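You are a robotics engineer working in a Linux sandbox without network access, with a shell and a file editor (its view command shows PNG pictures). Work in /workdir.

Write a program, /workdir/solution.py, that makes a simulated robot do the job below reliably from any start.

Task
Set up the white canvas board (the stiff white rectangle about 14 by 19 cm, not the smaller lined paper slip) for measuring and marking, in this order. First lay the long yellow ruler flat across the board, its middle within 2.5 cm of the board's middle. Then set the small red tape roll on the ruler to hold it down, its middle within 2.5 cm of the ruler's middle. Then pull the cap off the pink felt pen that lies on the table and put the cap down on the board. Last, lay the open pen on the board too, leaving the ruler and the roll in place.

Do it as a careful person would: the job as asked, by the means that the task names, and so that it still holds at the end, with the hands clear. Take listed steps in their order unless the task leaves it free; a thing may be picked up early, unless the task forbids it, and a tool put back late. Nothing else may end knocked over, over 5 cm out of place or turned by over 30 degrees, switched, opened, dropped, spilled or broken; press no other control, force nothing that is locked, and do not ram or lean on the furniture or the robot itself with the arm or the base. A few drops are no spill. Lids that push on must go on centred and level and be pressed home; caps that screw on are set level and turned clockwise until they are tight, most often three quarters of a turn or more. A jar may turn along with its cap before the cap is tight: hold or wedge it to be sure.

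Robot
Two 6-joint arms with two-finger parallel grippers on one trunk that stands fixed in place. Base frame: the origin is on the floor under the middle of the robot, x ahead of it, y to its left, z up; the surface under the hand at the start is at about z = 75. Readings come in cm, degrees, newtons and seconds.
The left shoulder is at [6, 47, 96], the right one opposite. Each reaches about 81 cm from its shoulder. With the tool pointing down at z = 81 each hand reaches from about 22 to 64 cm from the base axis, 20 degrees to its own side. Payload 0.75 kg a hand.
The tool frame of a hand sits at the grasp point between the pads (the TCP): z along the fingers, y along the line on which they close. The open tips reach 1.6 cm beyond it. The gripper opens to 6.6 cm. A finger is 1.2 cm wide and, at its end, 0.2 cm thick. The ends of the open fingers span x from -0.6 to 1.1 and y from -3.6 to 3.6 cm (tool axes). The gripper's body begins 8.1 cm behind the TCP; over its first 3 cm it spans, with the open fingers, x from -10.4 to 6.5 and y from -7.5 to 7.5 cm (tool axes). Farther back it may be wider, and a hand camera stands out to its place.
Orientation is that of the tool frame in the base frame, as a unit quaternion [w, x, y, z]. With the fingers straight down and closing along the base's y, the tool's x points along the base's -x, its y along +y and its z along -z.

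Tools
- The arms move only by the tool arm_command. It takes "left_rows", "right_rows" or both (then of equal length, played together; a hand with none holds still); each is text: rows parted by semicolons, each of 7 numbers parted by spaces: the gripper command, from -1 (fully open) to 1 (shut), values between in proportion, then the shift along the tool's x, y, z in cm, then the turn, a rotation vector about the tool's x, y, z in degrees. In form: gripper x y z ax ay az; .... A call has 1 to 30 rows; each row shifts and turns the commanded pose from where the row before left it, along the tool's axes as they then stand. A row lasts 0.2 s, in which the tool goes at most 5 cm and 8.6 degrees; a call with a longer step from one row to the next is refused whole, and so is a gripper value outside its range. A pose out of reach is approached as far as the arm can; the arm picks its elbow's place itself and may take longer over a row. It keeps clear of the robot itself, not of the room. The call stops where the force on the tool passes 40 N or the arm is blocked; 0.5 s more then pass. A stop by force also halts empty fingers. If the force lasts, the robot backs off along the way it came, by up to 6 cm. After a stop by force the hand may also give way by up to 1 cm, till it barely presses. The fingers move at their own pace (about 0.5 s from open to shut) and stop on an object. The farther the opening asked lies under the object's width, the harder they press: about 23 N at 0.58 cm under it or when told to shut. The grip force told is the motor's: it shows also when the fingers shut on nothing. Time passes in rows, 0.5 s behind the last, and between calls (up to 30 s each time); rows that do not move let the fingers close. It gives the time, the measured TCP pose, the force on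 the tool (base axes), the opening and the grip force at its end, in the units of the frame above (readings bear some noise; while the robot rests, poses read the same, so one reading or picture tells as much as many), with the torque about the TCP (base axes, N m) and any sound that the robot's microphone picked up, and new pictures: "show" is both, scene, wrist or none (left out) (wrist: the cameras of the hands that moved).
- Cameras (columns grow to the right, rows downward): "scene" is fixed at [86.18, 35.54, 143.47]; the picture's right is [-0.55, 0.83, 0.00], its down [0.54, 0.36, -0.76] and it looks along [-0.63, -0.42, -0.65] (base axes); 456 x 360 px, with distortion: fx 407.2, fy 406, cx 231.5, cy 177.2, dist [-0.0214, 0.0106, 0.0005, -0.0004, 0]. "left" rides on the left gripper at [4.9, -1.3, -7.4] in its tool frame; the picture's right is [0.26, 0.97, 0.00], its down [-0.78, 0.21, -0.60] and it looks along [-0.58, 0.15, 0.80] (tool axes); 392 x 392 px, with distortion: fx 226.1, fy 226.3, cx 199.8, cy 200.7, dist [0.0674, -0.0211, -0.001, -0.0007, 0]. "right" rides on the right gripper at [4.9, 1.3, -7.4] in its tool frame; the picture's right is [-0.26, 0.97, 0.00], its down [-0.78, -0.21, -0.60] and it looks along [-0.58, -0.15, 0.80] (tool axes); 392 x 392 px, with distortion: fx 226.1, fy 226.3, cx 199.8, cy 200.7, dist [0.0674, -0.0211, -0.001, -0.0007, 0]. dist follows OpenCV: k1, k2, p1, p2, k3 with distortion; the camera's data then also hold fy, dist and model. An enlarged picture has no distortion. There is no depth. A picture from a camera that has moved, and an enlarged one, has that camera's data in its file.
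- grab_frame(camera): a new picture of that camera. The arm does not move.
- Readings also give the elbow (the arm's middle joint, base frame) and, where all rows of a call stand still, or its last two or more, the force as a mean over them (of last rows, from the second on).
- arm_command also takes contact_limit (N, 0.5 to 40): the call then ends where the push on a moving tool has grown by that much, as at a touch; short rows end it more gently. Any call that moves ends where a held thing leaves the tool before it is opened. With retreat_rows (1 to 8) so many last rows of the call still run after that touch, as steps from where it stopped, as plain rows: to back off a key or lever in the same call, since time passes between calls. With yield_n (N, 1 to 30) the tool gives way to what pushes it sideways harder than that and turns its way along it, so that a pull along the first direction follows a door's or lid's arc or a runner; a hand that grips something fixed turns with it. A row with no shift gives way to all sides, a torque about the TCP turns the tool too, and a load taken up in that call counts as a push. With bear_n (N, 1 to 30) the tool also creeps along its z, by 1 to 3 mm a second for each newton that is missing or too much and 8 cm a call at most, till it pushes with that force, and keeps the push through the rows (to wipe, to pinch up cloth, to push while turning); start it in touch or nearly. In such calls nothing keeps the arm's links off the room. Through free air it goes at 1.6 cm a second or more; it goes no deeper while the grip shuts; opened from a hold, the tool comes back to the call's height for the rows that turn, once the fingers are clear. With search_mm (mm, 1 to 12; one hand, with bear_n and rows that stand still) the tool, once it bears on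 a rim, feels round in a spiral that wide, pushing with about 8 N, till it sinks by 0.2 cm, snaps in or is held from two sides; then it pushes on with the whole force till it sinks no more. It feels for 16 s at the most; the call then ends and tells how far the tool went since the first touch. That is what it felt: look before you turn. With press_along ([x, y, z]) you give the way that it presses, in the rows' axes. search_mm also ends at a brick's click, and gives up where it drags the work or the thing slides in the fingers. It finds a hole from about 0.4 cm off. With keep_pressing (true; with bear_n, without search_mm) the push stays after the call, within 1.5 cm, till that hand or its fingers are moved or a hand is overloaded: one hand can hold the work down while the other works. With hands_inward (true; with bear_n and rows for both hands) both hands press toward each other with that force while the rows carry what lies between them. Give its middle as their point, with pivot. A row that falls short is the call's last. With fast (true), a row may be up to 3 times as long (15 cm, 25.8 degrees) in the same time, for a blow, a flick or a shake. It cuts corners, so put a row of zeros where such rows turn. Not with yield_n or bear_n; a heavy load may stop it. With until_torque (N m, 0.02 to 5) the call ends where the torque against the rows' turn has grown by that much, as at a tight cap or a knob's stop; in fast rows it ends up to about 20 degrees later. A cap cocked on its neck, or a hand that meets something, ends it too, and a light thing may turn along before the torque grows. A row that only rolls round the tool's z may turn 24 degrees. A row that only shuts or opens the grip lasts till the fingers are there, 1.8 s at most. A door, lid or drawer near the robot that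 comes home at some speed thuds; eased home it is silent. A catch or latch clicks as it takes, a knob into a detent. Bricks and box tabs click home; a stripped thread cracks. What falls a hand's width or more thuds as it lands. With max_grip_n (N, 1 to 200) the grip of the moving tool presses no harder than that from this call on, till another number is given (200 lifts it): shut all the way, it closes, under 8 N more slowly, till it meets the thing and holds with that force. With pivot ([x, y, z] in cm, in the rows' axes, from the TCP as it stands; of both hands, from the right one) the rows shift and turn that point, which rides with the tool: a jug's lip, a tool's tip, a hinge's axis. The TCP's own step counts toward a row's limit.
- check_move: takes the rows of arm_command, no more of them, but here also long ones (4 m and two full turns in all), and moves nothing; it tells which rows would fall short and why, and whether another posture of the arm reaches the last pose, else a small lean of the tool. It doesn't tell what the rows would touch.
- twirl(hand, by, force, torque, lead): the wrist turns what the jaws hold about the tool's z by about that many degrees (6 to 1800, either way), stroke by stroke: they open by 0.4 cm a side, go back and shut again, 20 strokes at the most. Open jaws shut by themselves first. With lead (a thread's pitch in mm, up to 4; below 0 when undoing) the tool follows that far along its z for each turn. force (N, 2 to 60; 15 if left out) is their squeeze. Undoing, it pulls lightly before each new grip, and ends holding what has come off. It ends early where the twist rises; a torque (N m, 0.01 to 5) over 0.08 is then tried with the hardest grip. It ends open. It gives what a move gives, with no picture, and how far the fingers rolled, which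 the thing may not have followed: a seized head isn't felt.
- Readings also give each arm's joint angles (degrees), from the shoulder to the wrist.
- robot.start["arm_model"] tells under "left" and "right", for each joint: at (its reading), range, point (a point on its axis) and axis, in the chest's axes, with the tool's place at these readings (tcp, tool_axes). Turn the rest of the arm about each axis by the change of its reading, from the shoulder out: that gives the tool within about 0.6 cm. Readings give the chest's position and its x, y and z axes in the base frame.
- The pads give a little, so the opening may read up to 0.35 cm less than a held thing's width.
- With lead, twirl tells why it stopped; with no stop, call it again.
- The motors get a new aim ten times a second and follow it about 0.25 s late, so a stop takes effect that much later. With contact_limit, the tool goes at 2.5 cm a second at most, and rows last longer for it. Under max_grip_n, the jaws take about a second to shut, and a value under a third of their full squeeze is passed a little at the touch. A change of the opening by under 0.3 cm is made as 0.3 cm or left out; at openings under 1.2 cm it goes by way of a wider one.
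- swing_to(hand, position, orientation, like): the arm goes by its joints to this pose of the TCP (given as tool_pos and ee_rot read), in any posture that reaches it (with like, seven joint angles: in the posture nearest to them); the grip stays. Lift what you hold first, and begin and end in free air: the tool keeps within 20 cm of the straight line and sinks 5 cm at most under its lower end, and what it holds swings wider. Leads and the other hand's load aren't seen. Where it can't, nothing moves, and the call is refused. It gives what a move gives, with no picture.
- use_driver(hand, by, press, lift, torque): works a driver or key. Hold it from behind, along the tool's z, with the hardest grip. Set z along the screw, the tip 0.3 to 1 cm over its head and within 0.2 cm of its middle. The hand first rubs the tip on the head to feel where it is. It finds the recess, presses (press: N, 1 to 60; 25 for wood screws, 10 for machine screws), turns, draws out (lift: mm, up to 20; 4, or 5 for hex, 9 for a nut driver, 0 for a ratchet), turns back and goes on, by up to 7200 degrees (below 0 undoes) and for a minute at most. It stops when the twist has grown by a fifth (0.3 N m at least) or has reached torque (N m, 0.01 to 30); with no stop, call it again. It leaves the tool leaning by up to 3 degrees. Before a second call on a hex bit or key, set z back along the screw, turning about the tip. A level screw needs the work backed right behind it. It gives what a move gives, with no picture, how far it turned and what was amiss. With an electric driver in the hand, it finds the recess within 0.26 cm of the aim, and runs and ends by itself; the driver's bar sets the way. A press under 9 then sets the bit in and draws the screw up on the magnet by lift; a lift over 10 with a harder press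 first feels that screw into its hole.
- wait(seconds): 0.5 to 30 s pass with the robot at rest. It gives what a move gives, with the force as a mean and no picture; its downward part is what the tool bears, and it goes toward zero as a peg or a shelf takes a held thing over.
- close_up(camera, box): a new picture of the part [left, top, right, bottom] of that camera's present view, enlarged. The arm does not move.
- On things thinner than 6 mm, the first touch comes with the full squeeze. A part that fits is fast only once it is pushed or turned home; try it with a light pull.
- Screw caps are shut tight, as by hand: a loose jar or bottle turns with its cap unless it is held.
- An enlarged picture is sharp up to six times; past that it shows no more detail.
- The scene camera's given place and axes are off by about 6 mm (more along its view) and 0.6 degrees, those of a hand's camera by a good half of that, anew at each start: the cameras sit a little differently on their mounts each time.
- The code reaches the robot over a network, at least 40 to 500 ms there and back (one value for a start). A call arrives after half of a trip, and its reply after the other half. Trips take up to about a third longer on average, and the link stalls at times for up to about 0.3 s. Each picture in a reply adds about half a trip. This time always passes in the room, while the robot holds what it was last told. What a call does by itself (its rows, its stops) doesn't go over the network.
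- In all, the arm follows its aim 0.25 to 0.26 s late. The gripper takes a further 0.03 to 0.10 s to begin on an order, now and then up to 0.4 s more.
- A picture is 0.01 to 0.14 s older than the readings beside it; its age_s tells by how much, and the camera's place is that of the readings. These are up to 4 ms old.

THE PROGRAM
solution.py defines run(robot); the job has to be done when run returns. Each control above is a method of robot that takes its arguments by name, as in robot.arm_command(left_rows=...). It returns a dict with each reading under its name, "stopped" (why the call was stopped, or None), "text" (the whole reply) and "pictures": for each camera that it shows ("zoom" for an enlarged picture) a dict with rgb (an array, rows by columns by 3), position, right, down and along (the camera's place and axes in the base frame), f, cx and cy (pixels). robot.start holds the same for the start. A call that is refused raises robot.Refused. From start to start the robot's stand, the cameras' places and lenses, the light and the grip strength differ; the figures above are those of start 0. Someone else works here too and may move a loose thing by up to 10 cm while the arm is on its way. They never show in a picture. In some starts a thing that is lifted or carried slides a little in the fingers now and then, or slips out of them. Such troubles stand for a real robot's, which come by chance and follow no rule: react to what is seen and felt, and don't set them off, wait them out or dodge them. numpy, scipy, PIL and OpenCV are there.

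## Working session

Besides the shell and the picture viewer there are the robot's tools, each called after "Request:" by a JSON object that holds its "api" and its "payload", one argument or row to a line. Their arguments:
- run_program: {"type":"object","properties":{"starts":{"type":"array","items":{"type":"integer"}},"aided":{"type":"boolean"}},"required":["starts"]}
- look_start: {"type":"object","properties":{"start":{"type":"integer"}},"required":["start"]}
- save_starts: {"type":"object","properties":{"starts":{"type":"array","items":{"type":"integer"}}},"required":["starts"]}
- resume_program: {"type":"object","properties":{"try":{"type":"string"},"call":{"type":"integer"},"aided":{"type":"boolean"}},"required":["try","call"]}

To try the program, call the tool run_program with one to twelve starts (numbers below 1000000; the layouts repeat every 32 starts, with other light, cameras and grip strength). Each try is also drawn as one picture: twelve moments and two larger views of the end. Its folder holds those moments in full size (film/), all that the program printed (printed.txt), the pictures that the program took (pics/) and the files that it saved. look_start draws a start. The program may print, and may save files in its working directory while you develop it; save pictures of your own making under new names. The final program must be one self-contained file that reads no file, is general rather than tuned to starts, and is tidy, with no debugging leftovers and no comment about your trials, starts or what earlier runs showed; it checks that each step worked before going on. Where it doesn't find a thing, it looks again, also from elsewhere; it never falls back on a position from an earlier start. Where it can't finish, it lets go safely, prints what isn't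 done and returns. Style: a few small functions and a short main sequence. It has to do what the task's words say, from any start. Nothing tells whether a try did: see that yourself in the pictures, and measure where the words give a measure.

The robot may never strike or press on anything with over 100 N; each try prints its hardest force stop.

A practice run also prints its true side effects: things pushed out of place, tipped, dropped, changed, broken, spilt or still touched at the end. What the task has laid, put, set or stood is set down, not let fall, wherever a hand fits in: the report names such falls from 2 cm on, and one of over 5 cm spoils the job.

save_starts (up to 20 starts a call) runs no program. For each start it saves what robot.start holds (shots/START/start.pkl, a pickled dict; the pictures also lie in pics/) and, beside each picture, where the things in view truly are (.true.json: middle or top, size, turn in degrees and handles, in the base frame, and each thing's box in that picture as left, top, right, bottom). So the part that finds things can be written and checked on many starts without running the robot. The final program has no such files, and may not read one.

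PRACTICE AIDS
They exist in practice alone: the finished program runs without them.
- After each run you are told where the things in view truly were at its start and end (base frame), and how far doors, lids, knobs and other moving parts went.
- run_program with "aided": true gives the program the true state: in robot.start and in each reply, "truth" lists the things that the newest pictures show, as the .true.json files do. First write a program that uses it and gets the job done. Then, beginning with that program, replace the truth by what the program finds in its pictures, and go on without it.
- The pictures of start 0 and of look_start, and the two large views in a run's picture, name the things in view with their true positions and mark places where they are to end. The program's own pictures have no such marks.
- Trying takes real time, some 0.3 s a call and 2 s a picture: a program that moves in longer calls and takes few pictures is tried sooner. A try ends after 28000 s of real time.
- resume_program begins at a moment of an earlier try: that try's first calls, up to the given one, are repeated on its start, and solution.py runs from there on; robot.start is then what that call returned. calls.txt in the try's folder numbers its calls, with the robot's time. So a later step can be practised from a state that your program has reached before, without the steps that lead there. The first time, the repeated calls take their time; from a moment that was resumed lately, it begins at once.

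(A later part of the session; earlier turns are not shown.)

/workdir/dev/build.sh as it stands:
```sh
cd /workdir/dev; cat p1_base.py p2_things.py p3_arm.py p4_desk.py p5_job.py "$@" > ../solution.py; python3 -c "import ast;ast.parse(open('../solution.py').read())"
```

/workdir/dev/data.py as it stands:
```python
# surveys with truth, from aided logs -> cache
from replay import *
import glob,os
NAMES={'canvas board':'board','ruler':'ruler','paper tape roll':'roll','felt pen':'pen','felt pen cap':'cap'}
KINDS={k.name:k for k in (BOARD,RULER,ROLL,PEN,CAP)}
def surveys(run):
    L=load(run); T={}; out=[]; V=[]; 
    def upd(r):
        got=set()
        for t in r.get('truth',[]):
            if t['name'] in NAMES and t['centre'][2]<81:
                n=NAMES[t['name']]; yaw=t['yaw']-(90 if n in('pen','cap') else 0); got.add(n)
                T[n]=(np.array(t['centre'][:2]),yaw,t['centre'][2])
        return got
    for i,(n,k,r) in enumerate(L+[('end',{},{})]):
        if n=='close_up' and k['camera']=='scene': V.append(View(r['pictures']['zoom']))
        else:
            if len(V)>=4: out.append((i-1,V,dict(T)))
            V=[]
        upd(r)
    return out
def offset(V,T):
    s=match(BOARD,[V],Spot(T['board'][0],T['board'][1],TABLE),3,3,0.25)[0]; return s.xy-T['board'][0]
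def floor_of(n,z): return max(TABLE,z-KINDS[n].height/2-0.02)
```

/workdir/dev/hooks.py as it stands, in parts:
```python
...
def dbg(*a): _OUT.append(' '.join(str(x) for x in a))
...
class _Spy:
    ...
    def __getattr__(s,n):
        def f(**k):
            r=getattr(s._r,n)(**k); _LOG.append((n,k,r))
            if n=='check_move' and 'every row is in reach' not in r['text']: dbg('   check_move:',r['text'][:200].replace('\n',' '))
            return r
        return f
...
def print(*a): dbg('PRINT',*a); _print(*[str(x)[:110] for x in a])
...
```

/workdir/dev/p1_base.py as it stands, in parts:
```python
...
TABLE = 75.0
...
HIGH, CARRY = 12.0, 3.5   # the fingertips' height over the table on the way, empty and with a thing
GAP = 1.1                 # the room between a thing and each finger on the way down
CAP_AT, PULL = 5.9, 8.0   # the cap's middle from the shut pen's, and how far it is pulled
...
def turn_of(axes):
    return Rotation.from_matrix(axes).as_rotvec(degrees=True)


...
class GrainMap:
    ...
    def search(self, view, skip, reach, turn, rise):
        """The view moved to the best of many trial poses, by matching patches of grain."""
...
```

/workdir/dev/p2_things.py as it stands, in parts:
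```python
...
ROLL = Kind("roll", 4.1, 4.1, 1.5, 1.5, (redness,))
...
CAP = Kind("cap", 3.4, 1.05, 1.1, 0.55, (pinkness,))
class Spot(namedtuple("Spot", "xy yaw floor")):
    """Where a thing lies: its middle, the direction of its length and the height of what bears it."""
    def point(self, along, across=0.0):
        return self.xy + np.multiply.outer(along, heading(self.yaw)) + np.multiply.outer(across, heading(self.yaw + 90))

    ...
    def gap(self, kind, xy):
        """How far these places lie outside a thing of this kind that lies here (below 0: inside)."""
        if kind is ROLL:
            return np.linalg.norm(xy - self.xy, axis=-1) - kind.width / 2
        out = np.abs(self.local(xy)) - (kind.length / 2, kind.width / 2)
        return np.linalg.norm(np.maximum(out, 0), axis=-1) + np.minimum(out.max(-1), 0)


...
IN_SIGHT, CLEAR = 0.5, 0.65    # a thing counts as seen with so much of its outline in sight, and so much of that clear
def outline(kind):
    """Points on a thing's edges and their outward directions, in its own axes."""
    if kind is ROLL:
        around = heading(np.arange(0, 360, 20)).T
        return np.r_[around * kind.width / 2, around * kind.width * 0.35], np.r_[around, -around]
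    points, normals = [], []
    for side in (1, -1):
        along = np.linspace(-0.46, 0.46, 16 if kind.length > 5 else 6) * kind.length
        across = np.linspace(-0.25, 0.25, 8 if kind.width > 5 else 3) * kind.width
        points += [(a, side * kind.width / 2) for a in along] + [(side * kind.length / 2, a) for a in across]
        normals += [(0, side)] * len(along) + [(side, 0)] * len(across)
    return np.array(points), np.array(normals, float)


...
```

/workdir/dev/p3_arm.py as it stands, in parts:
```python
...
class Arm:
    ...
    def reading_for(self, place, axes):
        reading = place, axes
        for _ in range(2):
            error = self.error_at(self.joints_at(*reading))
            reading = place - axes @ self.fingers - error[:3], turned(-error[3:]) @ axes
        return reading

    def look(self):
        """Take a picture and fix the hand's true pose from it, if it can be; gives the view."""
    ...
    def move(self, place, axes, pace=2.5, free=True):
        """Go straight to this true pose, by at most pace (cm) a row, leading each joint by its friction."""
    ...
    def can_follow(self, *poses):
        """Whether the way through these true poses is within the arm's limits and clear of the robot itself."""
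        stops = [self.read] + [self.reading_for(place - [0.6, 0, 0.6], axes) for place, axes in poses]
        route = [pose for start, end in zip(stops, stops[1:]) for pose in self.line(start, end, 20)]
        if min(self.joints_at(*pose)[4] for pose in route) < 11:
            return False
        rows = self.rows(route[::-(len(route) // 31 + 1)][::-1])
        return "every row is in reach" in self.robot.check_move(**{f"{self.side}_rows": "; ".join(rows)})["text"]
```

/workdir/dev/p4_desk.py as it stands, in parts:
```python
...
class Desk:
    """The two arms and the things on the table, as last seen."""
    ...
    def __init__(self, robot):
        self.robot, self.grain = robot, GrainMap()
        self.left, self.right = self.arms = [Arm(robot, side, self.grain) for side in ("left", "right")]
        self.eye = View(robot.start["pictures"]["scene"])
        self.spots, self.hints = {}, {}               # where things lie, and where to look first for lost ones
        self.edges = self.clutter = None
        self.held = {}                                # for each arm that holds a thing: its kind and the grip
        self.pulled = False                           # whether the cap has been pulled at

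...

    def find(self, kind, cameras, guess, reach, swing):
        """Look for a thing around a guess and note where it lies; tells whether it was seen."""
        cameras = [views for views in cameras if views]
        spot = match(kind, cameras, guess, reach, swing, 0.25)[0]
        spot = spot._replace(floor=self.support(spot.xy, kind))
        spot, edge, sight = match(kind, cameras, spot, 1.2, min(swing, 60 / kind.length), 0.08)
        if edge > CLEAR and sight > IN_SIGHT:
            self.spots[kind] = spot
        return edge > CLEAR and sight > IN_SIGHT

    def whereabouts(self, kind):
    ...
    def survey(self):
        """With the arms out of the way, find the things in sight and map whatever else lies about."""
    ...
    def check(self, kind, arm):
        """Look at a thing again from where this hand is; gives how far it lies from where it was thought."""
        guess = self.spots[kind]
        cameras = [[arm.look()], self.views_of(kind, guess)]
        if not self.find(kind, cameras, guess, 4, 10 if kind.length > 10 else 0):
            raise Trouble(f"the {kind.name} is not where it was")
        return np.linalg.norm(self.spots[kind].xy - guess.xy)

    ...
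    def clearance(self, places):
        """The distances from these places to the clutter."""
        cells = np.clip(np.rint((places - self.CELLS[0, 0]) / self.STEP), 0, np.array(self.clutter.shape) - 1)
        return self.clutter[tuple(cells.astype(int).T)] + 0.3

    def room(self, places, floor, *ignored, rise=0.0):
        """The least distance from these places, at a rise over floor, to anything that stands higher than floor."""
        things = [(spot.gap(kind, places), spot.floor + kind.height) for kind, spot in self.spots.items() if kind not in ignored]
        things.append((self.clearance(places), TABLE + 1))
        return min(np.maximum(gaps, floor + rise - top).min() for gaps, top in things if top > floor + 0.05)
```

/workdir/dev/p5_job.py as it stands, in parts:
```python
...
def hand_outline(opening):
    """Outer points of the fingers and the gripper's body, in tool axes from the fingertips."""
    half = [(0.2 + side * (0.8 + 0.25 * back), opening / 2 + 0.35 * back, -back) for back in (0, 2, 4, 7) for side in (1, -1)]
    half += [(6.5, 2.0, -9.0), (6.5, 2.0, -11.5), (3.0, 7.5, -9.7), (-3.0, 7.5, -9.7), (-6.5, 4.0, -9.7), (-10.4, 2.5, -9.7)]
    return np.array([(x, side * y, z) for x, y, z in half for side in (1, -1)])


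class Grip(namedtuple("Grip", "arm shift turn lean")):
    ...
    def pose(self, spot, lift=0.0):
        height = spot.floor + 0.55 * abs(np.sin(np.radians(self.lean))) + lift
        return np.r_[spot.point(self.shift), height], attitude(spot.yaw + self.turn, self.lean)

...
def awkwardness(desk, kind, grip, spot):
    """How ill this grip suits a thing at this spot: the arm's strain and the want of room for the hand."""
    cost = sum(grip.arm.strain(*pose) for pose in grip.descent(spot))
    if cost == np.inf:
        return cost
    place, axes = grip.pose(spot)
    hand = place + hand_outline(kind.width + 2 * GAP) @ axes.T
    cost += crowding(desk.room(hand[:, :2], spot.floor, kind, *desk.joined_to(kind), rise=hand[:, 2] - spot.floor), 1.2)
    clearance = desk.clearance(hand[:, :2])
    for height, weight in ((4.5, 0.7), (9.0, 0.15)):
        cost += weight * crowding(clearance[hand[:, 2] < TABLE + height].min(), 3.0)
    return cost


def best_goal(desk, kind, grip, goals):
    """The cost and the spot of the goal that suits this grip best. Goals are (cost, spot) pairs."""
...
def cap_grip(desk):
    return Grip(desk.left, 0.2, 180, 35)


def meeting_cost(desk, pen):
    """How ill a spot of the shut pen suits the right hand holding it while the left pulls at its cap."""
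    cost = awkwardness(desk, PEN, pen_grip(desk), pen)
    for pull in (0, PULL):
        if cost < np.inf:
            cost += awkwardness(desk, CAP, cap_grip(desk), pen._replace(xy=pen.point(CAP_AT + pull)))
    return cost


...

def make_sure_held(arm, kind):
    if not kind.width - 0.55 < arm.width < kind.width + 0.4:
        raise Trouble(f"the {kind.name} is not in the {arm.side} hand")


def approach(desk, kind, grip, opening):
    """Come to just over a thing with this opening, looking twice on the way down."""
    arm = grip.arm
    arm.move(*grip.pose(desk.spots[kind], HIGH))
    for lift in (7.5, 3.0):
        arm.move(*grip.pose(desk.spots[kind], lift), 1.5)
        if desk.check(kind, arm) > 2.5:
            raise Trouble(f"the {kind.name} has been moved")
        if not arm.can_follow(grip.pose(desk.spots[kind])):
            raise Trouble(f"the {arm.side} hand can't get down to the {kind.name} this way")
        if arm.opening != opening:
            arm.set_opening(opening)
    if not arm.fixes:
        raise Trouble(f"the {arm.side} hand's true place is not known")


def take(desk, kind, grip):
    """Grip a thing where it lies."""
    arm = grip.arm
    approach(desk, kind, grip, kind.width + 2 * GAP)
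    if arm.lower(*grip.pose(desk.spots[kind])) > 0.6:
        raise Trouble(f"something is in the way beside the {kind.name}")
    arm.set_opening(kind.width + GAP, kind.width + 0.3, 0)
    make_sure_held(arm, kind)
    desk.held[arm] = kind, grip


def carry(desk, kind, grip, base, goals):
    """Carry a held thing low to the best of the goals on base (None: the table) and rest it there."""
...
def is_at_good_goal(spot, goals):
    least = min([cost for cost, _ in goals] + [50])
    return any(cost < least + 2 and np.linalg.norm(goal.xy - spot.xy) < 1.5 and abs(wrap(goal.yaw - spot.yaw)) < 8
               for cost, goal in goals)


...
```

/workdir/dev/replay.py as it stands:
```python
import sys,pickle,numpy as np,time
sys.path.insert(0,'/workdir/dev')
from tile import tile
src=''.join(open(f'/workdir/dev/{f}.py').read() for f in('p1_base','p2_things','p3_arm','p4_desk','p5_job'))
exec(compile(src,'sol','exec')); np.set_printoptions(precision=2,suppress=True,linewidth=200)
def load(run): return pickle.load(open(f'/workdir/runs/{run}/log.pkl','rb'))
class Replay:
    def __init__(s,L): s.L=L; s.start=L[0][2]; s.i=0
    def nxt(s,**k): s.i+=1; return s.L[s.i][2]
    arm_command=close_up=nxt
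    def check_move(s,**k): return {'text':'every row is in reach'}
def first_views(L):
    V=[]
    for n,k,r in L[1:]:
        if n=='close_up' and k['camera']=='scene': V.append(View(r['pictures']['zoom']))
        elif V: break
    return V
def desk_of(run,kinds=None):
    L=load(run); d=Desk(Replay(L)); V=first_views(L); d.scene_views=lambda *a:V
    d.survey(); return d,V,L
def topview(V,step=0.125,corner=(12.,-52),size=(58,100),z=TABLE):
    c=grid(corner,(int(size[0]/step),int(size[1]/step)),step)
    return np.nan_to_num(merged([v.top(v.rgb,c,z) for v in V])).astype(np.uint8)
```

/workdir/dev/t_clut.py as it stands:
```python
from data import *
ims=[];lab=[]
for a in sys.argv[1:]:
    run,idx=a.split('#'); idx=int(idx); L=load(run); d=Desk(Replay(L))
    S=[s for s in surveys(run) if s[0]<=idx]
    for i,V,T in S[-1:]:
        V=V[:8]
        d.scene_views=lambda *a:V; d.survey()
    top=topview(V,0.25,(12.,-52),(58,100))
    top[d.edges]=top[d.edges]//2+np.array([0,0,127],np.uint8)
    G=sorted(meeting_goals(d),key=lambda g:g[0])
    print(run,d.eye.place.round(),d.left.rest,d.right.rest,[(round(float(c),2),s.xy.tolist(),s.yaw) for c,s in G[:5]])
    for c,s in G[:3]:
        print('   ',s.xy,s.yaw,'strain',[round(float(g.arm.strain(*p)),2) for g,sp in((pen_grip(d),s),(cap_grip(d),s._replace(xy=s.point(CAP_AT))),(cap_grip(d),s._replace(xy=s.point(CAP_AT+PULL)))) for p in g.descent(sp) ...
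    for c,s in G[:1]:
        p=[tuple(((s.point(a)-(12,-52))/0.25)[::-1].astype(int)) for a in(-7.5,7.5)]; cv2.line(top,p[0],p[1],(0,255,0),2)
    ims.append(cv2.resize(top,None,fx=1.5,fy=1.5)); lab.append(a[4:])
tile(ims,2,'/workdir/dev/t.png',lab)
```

View /workdir/dev/t.png

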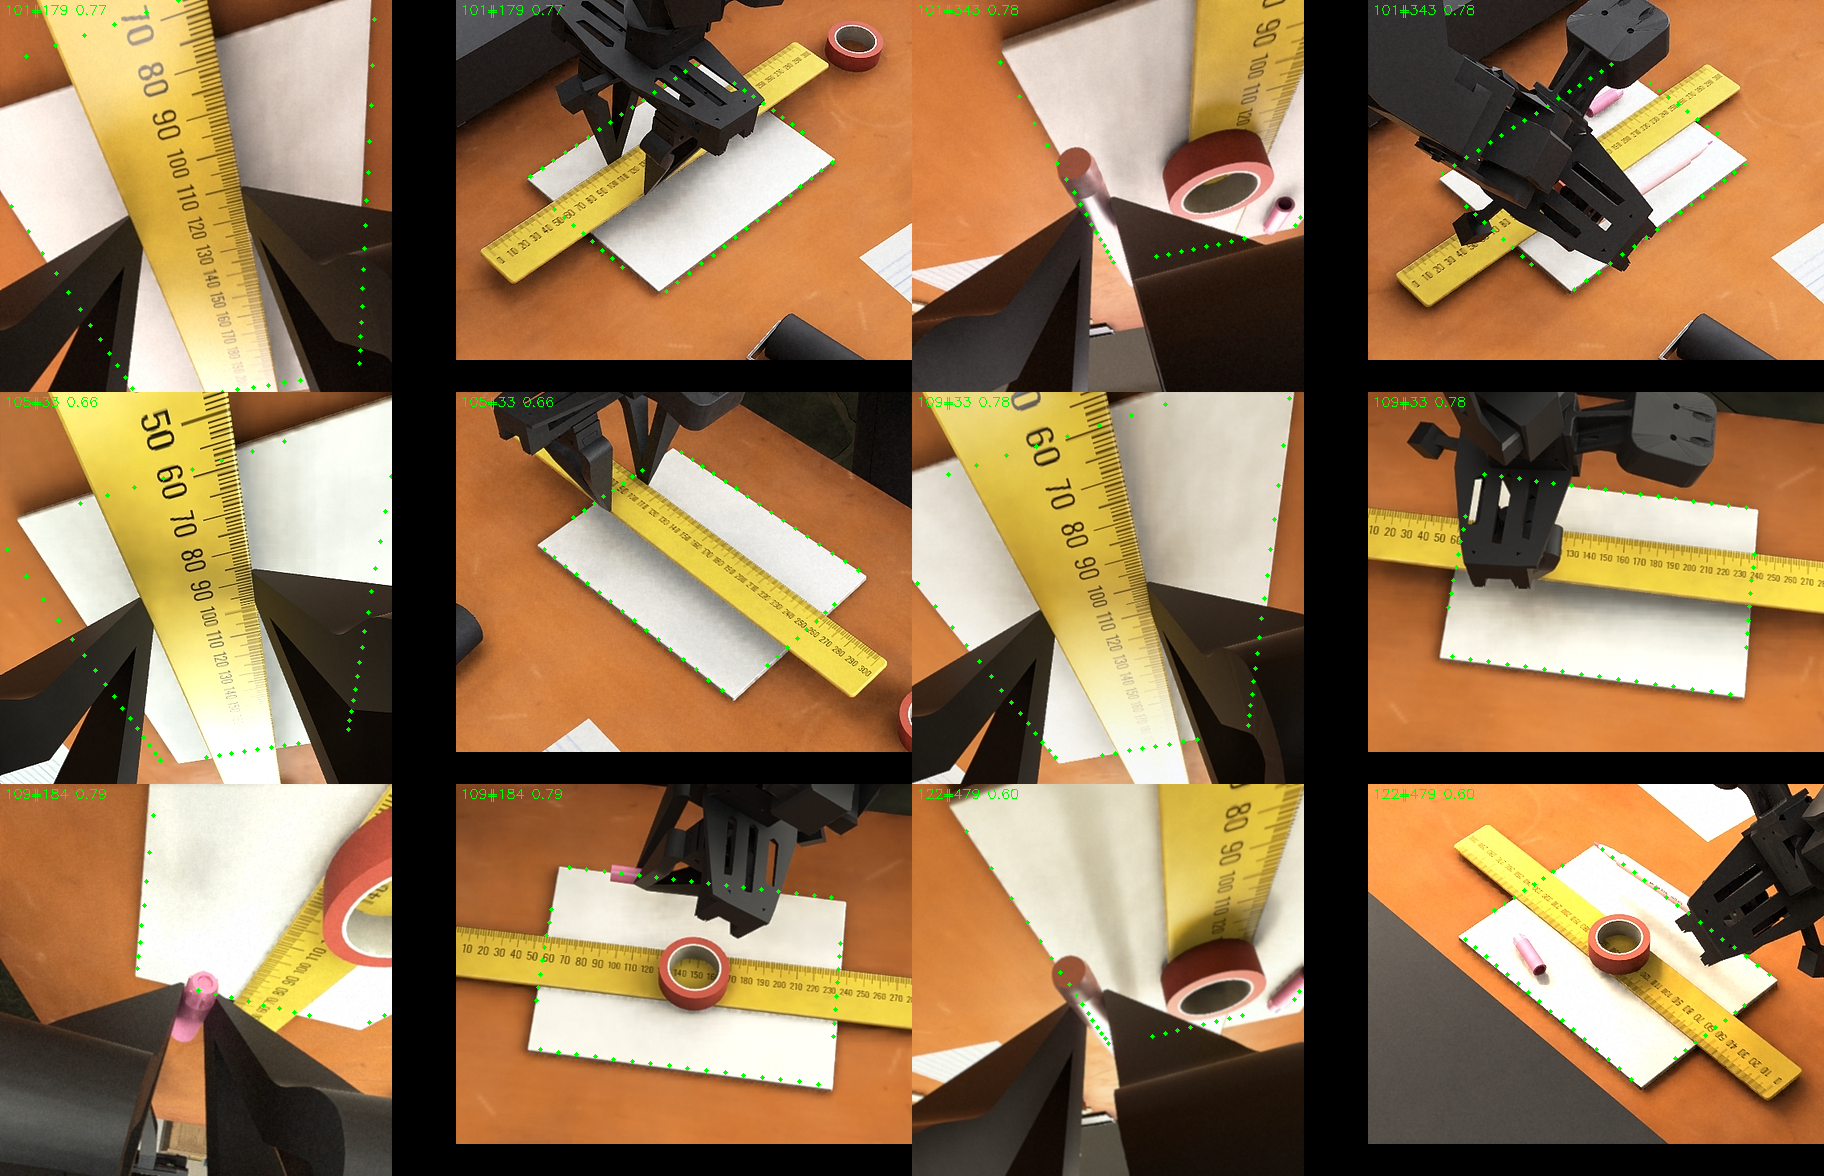

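```bash
cd /workdir/dev && python3 - <<'E'
def sub(f,*pairs):
    s=open(f).read()
    for a,b in pairs:
        assert s.count(a)==1,(f,a,s.count(a))
        s=s.replace(a,b)
    open(f,'w').write(s)
sub('p2_things.py',
("across = np.linspace(-0.25, 0.25, 8 if kind.width > 5 else 3) * kind.width","across = (np.linspace(-0.44, 0.44, 8) if kind.width > 5 else np.linspace(-0.25, 0.25, 3)) * kind.width"))
sub('p4_desk.py',
("        self.pulled = False ","        self.misses = []                              # the poses of grips that came to nothing\n        self.pulled = False "),
("def find(self, kind, cameras, guess, reach, swing):","def find(self, kind, cameras, guess, reach, swing, clear=CLEAR):"),
("        if edge > CLEAR and sight > IN_SIGHT:\n            self.spots[kind] = spot\n        return edge > CLEAR and sight > IN_SIGHT\n",
 "        if edge < clear or sight < IN_SIGHT:\n            return False\n        self.spots[kind] = spot\n        return True\n"),
("        if not self.find(kind, cameras, guess, 4, 10 if kind.length > 10 else 0):",
 "        clear = CLEAR - 0.15 * (arm in self.held)     # a held thing hides some of the outline\n        if not self.find(kind, cameras, guess, 4, 10 if kind.length > 10 else 0, clear):"))
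sub('p5_job.py',
("    clearance = desk.clearance(hand[:, :2])\n","    cost += 6 * sum(np.linalg.norm(place - p) < 3 and np.linalg.norm(turn_of(axes.T @ a)) < 9 for p, a in desk.misses)\n    clearance = desk.clearance(hand[:, :2])\n"),
("the arm's strain and the want of room for the hand.","the arm's strain, want of room for the hand, earlier misses."),
("    for pull in (0, PULL):\n        if cost < np.inf:\n            cost += awkwardness(desk, CAP, cap_grip(desk), pen._replace(xy=pen.point(CAP_AT + pull)))",
 "    for pull, lift in ((0, 0), (PULL / 2, 1), (PULL, 1)):\n        if cost < np.inf:\n            cost += awkwardness(desk, CAP, cap_grip(desk), Spot(pen.point(CAP_AT + pull), pen.yaw, pen.floor + lift))"),
("    arm = grip.arm\n    approach(desk, kind, grip, kind.width + 2 * GAP)\n","    arm = grip.arm\n    desk.misses.append(grip.pose(desk.spots[kind]))\n    approach(desk, kind, grip, kind.width + 2 * GAP)\n"),
("    make_sure_held(arm, kind)\n    desk.held[arm] = kind, grip\n","    make_sure_held(arm, kind)\n    desk.misses.pop()\n    desk.held[arm] = kind, grip\n"),
("    take(desk, kind, grip)\n    carry(desk, kind, grip, base, goals)\n",
 "    if base is not None:      # the hand finds its true pose over the goal best while it is still empty\n        grip.arm.move(*grip.pose(best_goal(desk, kind, grip, goals(desk))[1], HIGH))\n        grip.arm.look()\n    take(desk, kind, grip)\n    carry(desk, kind, grip, base, goals)\n"),
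("cost < least + 2 and","cost < least + 3 and"))
sub('p3_arm.py',
('''        stops = [self.read] + [self.reading_for(place - [0.6, 0, 0.6], axes) for place, axes in poses]
''','''        poses = [(place - [0.6, 0, 0.6], axes) for place, axes in poses]
        stops = [self.read] + [self.reading_for(*pose) for pose in poses] + poses[-1:]
'''))
E
grep -n "clearance\[hand" p5_job.py; python3 t_clut.py 015_start7#102 015_start101#243 015_start122#214 015_start133#145 015_start105#104 015_start109#101 012_start3#96 012_start4#140 012_start5#135 012_start8#193 012_start10#155 009_start1#80 | grep -v strain | cut -c1-12,70-; python3 t_chk.py board 015; cat t_plan.py t_place.py | head -60
```

```text
45:        cost += weight * crowding(clearance[hand[:, 2] < TABLE + height].min(), 3.0)
015_start7 [.  ] [(0.73, [44.0, -14.0], 105), (0.76, [44.0, -12.0], 105), (1.32, [44.0, -16.0], 105), (1.9, [46.0, -12.0], 105), (2.17, [46.0, -14.0], 105)]
015_start10114.  ] [(1.19, [38.0, -18.0], 105), (1.42, [38.0, -20.0], 105), (1.78, [40.0, -18.0], 120), (1.98, [40.0, -18.0], 105), (2.15, [40.0, -16.0], 105)]
015_start12214.  ] [(1.28, [36.0, -14.0], 90), (1.3, [36.0, -16.0], 90), (1.44, [40.0, -18.0], 105), (1.68, [40.0, -14.0], 105), (1.75, [38.0, -14.0], 105)]
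015_start13314.  ] [(1.1, [34.0, -20.0], 90), (1.17, [38.0, -18.0], 105), (1.41, [38.0, -20.0], 105), (1.49, [38.0, -16.0], 105), (1.49, [36.0, -16.0], 90)]
015_start10514.  ] [(1.07, [36.0, -16.0], 90), (1.1, [36.0, -14.0], 90), (1.34, [36.0, -18.0], 90), (2.32, [36.0, -20.0], 90), (3.12, [40.0, -20.0], 105)]
015_start10914.  ] [(1.07, [34.0, -20.0], 90), (1.38, [46.0, -14.0], 105), (1.5, [38.0, -20.0], 105), (1.56, [32.0, -18.0], 90), (1.59, [46.0, -12.0], 105)]
012_start3 [.  ] [(1.55, [48.0, -14.0], 105), (2.45, [36.0, -20.0], 90), (4.11, [38.0, -20.0], 105), (4.41, [34.0, -16.0], 90), (4.41, [34.0, -14.0], 90)]
012_start4 [.  ] [(0.75, [44.0, -14.0], 105), (1.42, [42.0, -16.0], 105), (1.49, [44.0, -16.0], 105), (1.77, [46.0, -16.0], 120), (1.86, [44.0, -16.0], 120)]
012_start5 [.  ] [(1.38, [36.0, -20.0], 105), (1.4, [32.0, -20.0], 90), (1.55, [30.0, -22.0], 90), (1.58, [30.0, -20.0], 90), (1.89, [40.0, -18.0], 120)]
012_start8 [.  ] [(0.53, [34.0, -14.0], 90), (0.57, [34.0, -16.0], 90), (0.6, [34.0, -18.0], 90), (1.11, [34.0, -20.0], 90), (1.12, [36.0, -14.0], 90)]
012_start10 4.  ] [(1.15, [34.0, -20.0], 90), (1.43, [44.0, -14.0], 105), (1.47, [38.0, -20.0], 105), (1.48, [32.0, -20.0], 90), (1.81, [46.0, -16.0], 120)]
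009_start1 [.  ] [(0.98, [42.0, -14.0], 105), (1.0, [40.0, -16.0], 105), (1.07, [40.0, -18.0], 105), (1.29, [40.0, -14.0], 105), (1.32, [38.0, -16.0], 90)]
101#179! 0.77->0.88/0.83/0.94 d1.1 | 101#324 0.80->0.85/0.84/0.92 d1.2 | 101#343 0.78->0.84/0.76/0.84 d0.1 | 105#33! 0.65->0.72/0.75/0.96 d0.9 | 105#187 0.82->0.88/0.82/0.92 d0.2 | 105#206 0.85->0.87/0.52/0.96 d0.7 | 109#33! 0.77->0.86/0.68/0.95 d0.1 | 109#184 0.80->0.85/0.83/0.87 d0.4 | 109#203 0.87->0.91/0.77/0.95 d0.2 | 122#116! 0.82->0.92/0.81/0.95 d0.3 | 122#460! 0.96->0.97/0.86/0.96 d0.2 | 122#479 0.61->0.64/0.36/0.75 d1.0 | 133#80! 0.84->0.91/0.87/0.95 d0.4 | 133#234 0.77->0.81/0.90/0.95 d1.2 | 133#252 0.67->0.69/0.49/0.74 d0.8 | 7#34! 0.78->0.86/0.69/0.95 d0.2 | 7#403! 0.83->0.89/0.79/0.92 d0.1 | 7#447 0.83->0.90/0.61/0.90 d0.1
from replay import *
for run in sys.argv[1:]:
  for lim in (0,28.5):
    d,V,L=desk_of(run)
    for a in d.arms: a.can_follow=lambda *P:min(p[0] for p,R in P if p[1]>-15 or 1)>lim or P[-1][0][1]<-15
    def show(k,g,goals):
        t=time.time(); G=goals(d)
        if len(g)>1:
            for a in d.arms: a.can_follow=lambda *P:True
            gr=best_grip(d,k,g,G)
            for a in d.arms: a.can_follow=lambda *P:P[-1][0][0]>lim
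        else: gr=g[0]
        if gr is None: print(run,k.name,'NONE'); return
        goal=goal_in_reach(d,k,gr,G); b=d.spots[BOARD]; c=[c for c,s in G if s is goal][0]
        print(run,k.name,gr.arm.side,[float(x) for x in gr[1:]],'pick %.2f'%awkwardness(d,k,gr,d.spots[k]),'goal %.2f+%.2f'%(c,awkwardness(d,k,gr,goal)),goal.xy,goal.xy-b.xy,round(goal.yaw),gr.arm.joints_at(*gr.pose(goal)).round(),'%.1fs'%(time.time()-t)); d.spots[k]=goal
    show(RULER,any_grips(d,RULER),ruler_goals); show(ROLL,any_grips(d,ROLL),roll_goals); print(sorted([(round(float(c),1),*s.xy.tolist(),s.yaw) for c,s in meeting_goals(d)])[:4]); G=meeting_goals(d); show(PEN,any_grips(d,PEN),lambda d:G)
    p=d.spots[PEN]; d.spots[CAP]=p._replace(xy=p.point(CAP_AT))
    show(CAP,[cap_grip(d)],cap_goals); show(PEN,[pen_grip(d)],pen_goals)
    if '2' not in run[-1]: break
import re,sys,glob,numpy as np
np.set_printoptions(precision=1,suppress=True)
arr=lambda s:np.array(s.replace(',',' ').split(),float)
for f in [f for p in sys.argv[1:] for f in sorted(glob.glob(f'/workdir/runs/{p}*/out.txt'))]:
    lines=open(f).read().split('\n'); out=[]; held={}; kind=None; look={}
    for i,l in enumerate(lines):
        w=l.split()
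        if l.startswith('TAKE'): kind=w[1]
        if len(w)>3 and w[2]=='open':
            at=arr(re.search(r'at \[(.*?)\]',l).group(1)); k=held.get(w[1],(kind,))[0]
            m=re.search({'ruler':'ruler','roll':'roll','pen':'felt pen','cap':'pen cap'}[k]+r'\[(.*?)\]',l) if k else None
            if w[3]=='0.0' and m and w[1] not in held: held[w[1]]=(kind,at,arr(m.group(1))); look.pop(w[1],None)
            elif w[3]!='0.0' and w[1] in held:
                k,a0,t0=held.pop(w[1])
                if m and k in('ruler','roll') and w[1] in look:
                    err=((arr(m.group(1))-t0)-(at-a0))[:2]; lk,c=look[w[1]]
                    out.append(f'{k[:2]} L{lk} err{err} nofix{err+c[:2]}')
        if len(w)>3 and w[2]=='LOOK': look[w[1]]=(max(eval(re.search(r'like (\[.*?\])',l).group(1))),arr(re.search(r'chg \[(.*?)\]',l).group(1)))
    print(f.split('/')[-2][4:],' | '.join(out))
```

```bash
cd /workdir/dev && python3 - <<'E'
def sub(f,*pairs):
    s=open(f).read()
    for a,b in pairs:
        assert s.count(a)==1,(f,a,s.count(a))
        s=s.replace(a,b)
    open(f,'w').write(s)
sub('p4_desk.py',("TABLE + 1))","TABLE + 1.5))"))
sub('p5_job.py',("(-6.5, 4.0, -9.7), (-10.4, 2.5, -9.7)]","(-7.0, 4.0, -9.7),\n             (-11.0, 3.6, -10.1), (-11.0, 1.2, -10.1)]"))
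E
python3 t_clut.py 015_start7#102 015_start101#243 015_start122#214 015_start133#145 015_start105#104 015_start109#101 012_start3#96 012_start4#140 012_start5#135 012_start8#193 012_start10#155 009_start1#80 | grep -v strain | cut -c1-12,70-150; python3 t_plan.py 015_start105 015_start109 015_start122 | cut -c1-170
```

```text
015_start7 [.  ] [(0.73, [44.0, -14.0], 105), (0.76, [44.0, -12.0], 105), (1.32, [44.0, -16.0
015_start10114.  ] [(1.19, [38.0, -18.0], 105), (1.42, [38.0, -20.0], 105), (1.78, [40.0, -18
015_start12214.  ] [(1.28, [36.0, -14.0], 90), (1.3, [36.0, -16.0], 90), (1.44, [40.0, -18.0]
015_start13314.  ] [(1.1, [34.0, -20.0], 90), (1.17, [38.0, -18.0], 105), (1.41, [38.0, -20.0
015_start10514.  ] [(1.07, [36.0, -16.0], 90), (1.1, [36.0, -14.0], 90), (1.34, [36.0, -18.0]
015_start10914.  ] [(1.07, [34.0, -20.0], 90), (1.38, [46.0, -14.0], 105), (1.5, [38.0, -20.0
012_start3 [.  ] [(1.55, [48.0, -14.0], 105), (2.45, [36.0, -20.0], 90), (4.11, [38.0, -20.0]
012_start4 [.  ] [(0.75, [44.0, -14.0], 105), (1.42, [42.0, -16.0], 105), (1.49, [44.0, -16.0
012_start5 [.  ] [(1.38, [36.0, -20.0], 105), (1.4, [32.0, -20.0], 90), (1.55, [30.0, -22.0],
012_start8 [.  ] [(0.53, [34.0, -14.0], 90), (0.57, [34.0, -16.0], 90), (0.6, [34.0, -18.0], 
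012_start10 4.  ] [(1.15, [34.0, -20.0], 90), (1.43, [44.0, -14.0], 105), (1.47, [38.0, -20.0
009_start1 [.  ] [(0.98, [42.0, -14.0], 105), (1.0, [40.0, -16.0], 105), (1.07, [40.0, -18.0]
015_start105 ruler right [-6.0, 0.0, 10.0] pick 0.14 goal 0.01+0.45 [40.43  6.24] [0. 0.] 89 [ 52.  66.  48.   7.  59. -41.] 0.5s
015_start105 roll left [0.0, 300.0, 0.0] pick 0.01 goal 0.00+0.05 [40.43  6.24] [0. 0.] 0 [-50.  61.  56.  -0.  63.  10.] 0.2s
[(1.5, 48.0, -14.0, 105), (1.8, 48.0, -12.0, 105), (2.3, 36.0, -20.0, 90), (3.3, 40.0, -20.0, 105)]
015_start105 pen right [0.0, 0.0, 0.0] pick 0.01 goal 1.47+0.09 [ 48. -14.] [  7.57 -20.24] 105 [ 38.  62.  56.   0.  62. -67.] 0.1s
015_start105 cap left [0.2, 180.0, 35.0] pick 1.23 goal 0.53+1.21 [36.37 10.28] [-4.06  4.04] 89 [-38.  45. 100. -67.  29. 111.] 1.5s
015_start105 pen right [-4.8, 0.0, 35.0] pick 0.14 goal 0.50+0.98 [44.83  6.2 ] [ 4.4  -0.04] 89 [ 43.  64.  58.  41.  40. -74.] 0.2s
015_start109 ruler right [-4.5, 0.0, 10.0] pick 0.24 goal 0.00+0.13 [36.55  5.95] [0. 0.] 90 [ 56.  63.  53.   7.  56. -38.] 0.4s
015_start109 roll left [0.0, 300.0, 0.0] pick 0.01 goal 0.00+0.00 [36.55  5.95] [0. 0.] 0 [-53.  57.  65.  -0.  59.   7.] 0.2s
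[(0.6, 44.0, -14.0, 105), (1.1, 34.0, -20.0, 90), (1.1, 44.0, -16.0, 105), (1.4, 46.0, -14.0, 105)]
015_start109 pen right [0.0, 0.0, 0.0] pick 0.01 goal 0.63+0.05 [ 44. -14.] [  7.45 -19.95] 105 [ 41.  56.  68.   0.  57. -64.] 0.2s
015_start109 cap left [0.2, 180.0, 35.0] pick 0.12 goal 0.53+1.30 [32.46  9.96] [-4.09  4.01] 90 [-43.  42. 107. -77.  26. 117.] 1.5s
015_start109 pen right [-4.8, 0.0, 35.0] pick 0.15 goal 0.50+0.98 [40.95  5.94] [ 4.4  -0.01] 90 [ 46.  59.  69.  45.  34. -78.] 0.2s
015_start122 ruler right [3.0, 180.0, 0.0] pick 0.10 goal 0.18+0.51 [30.22  6.01] [ 0.01 -0.6 ] -89 [ 64.  66.  47.   0.  67. -26.] 0.3s
015_start122 roll left [0.0, 320.0, 0.0] pick 0.08 goal 0.00+0.05 [30.22  6.01] [ 0.01 -0.6 ] 0 [-59.  51.  76.   0.  53. -19.] 0.2s
[(1.1, 32.0, -20.0, 90), (1.1, 34.0, -20.0, 90), (1.2, 36.0, -16.0, 90), (1.2, 38.0, -18.0, 105)]
015_start122 pen right [0.0, 0.0, 0.0] pick 0.01 goal 1.07+0.03 [ 34. -20.] [  3.79 -26.61] 90 [ 44.  40. 100.   0.  40. -46.] 0.5s
015_start122 cap left [0.2, 180.0, 35.0] pick 0.54 goal 1.82+2.93 [25.77 10.57] [-4.44  3.96] 76 [-47.  39. 113. -76.  30. 127.] 1.8s
015_start122 pen right [-4.8, 0.0, 35.0] pick 0.44 goal 0.50+1.01 [34.61  6.65] [4.4  0.04] 91 [ 52.  54.  80.  51.  27. -82.] 0.2s
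015_start122 ruler right [3.0, 180.0, 0.0] pick 0.10 goal 0.18+0.51 [30.22  6.01] [ 0.01 -0.6 ] -89 [ 64.  66.  47.   0.  67. -26.] 0.3s
015_start122 roll left [0.0, 320.0, 0.0] pick 0.08 goal 0.00+0.05 [30.22  6.01] [ 0.01 -0.6 ] 0 [-59.  51.  76.   0.  53. -19.] 0.2s
[(1.1, 32.0, -20.0, 90), (1.1, 34.0, -20.0, 90), (1.2, 36.0, -16.0, 90), (1.2, 38.0, -18.0, 105)]
015_start122 pen right [0.0, 0.0, 0.0] pick 0.01 goal 1.07+0.03 [ 34. -20.] [  3.79 -26.61] 90 [ 44.  40. 100.   0.  40. -46.] 0.5s
015_start122 cap left [0.2, 180.0, 35.0] pick 0.54 goal 7.56+0.45 [35.45 13.06] [5.24 6.45] 91 [-36.  42. 106. -73.  29. 118.] 2.4s
015_start122 pen right [-4.8, 0.0, 35.0] pick 0.44 goal 2.35+0.10 [34.32  6.15] [ 4.1  -0.46] 99 [ 50.  55.  76.  50.  34. -88.] 0.3s
```

```bash
cd /workdir/dev && python3 - <<'E'
from data import *
run='015_start7'; L=load(run); d=Desk(Replay(L)); V=[s for s in surveys(run) if s[0]<=102][-1][1][:8]; d.scene_views=lambda *a:V; d.survey()
print({k.name:(s.xy,s.floor) for k,s in d.spots.items()})
s=Spot(np.array([44.,-14]),105,TABLE); p,R=cap_grip(d).pose(s._replace(xy=s.point(CAP_AT))); H=p+hand_outline(3.2)@R.T; print(p); print(H[-6:], d.spots[ROLL].gap(ROLL,H[-6:,:2]))
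E
```

```text
{'board': (array([35.  ,  6.95]), 75.0), 'ruler': (array([35.21,  7.8 ]), 75.4), 'roll': (array([35.02,  6.98]), 75.7), 'cap': (array([ 53.83, -24.48]), 75.0), 'pen': (array([ 47.86, -24.3 ]), 75.0)}
[42.42 -8.11 75.32]
[[ 46.33  -7.24  87.28]
 [ 38.6   -9.31  87.28]
 [ 46.73 -10.28  89.9 ]
 [ 39.78 -12.15  89.9 ]
 [ 44.41 -10.91  89.9 ]
 [ 42.09 -11.53  89.9 ]] [16.12 14.63 18.81 17.66 18.15 17.76]
```

```bash
cd /workdir/dev && python3 - <<'E'
s=open('p5_job.py').read()
s=s.replace("(-7.0, 4.0, -9.7),\n             (-11.0, 3.6, -10.1), (-11.0, 1.2, -10.1)]","(-7.0, 4.0, -9.7), (-10.4, 2.5, -9.7)]")
open('p5_job.py','w').write(s)
s=open('hooks.py').read()
s=s.replace("dbg('   check_move:',r['text'][:200].replace('\\n',' '))","dbg('   cm',r['text'][28:120].replace('\\n',' '))")
open('hooks.py','w').write(s)
E
cat > sum.sh <<'E'
# summary of runs
cd /workdir/runs
for d in $1*; do python3 - "$d" <<'P'
import re,sys
d=sys.argv[1]; t=open(d+'/out.txt').read(); out=[]
for l in t.split('\n'):
    if ' STEP ' in l: out.append('\n  '+l.split()[0]+' '+' '.join(l.split(' t ')[0].split()[2:5]))
    elif l.startswith('TAKE'): w=l.split(None,3); out.append(f"{w[1]}:{w[2][0]}{[round(x) for x in eval(w[3])]}".replace(' ',''))
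    elif l.startswith(('PRINT','SEEK')): out.append('!'+l[:70])
    elif 'LOWERED' in l:
        m=re.search(r'LOWERED \[(.*?)\] Fz \[(.*?)\]',l); out.append(f"v{float(m.group(1).split()[2]):+.2f}/{max(eval(m.group(2))):.0f}")
    elif 'Traceback' in l: out.append('CRASH')
lk=[max(eval(m)) for m in re.findall(r'like (\[.*?\])',t)]
print(d,'looks',len(lk),'rej',t.count('LOOK False'),'med',sorted(lk)[len(lk)//2],re.findall('cpu .*',t),' '.join(out).replace('\n  ',' | '))
P
done
E
sh build.sh hooks.py
```

```text
(no output)
```

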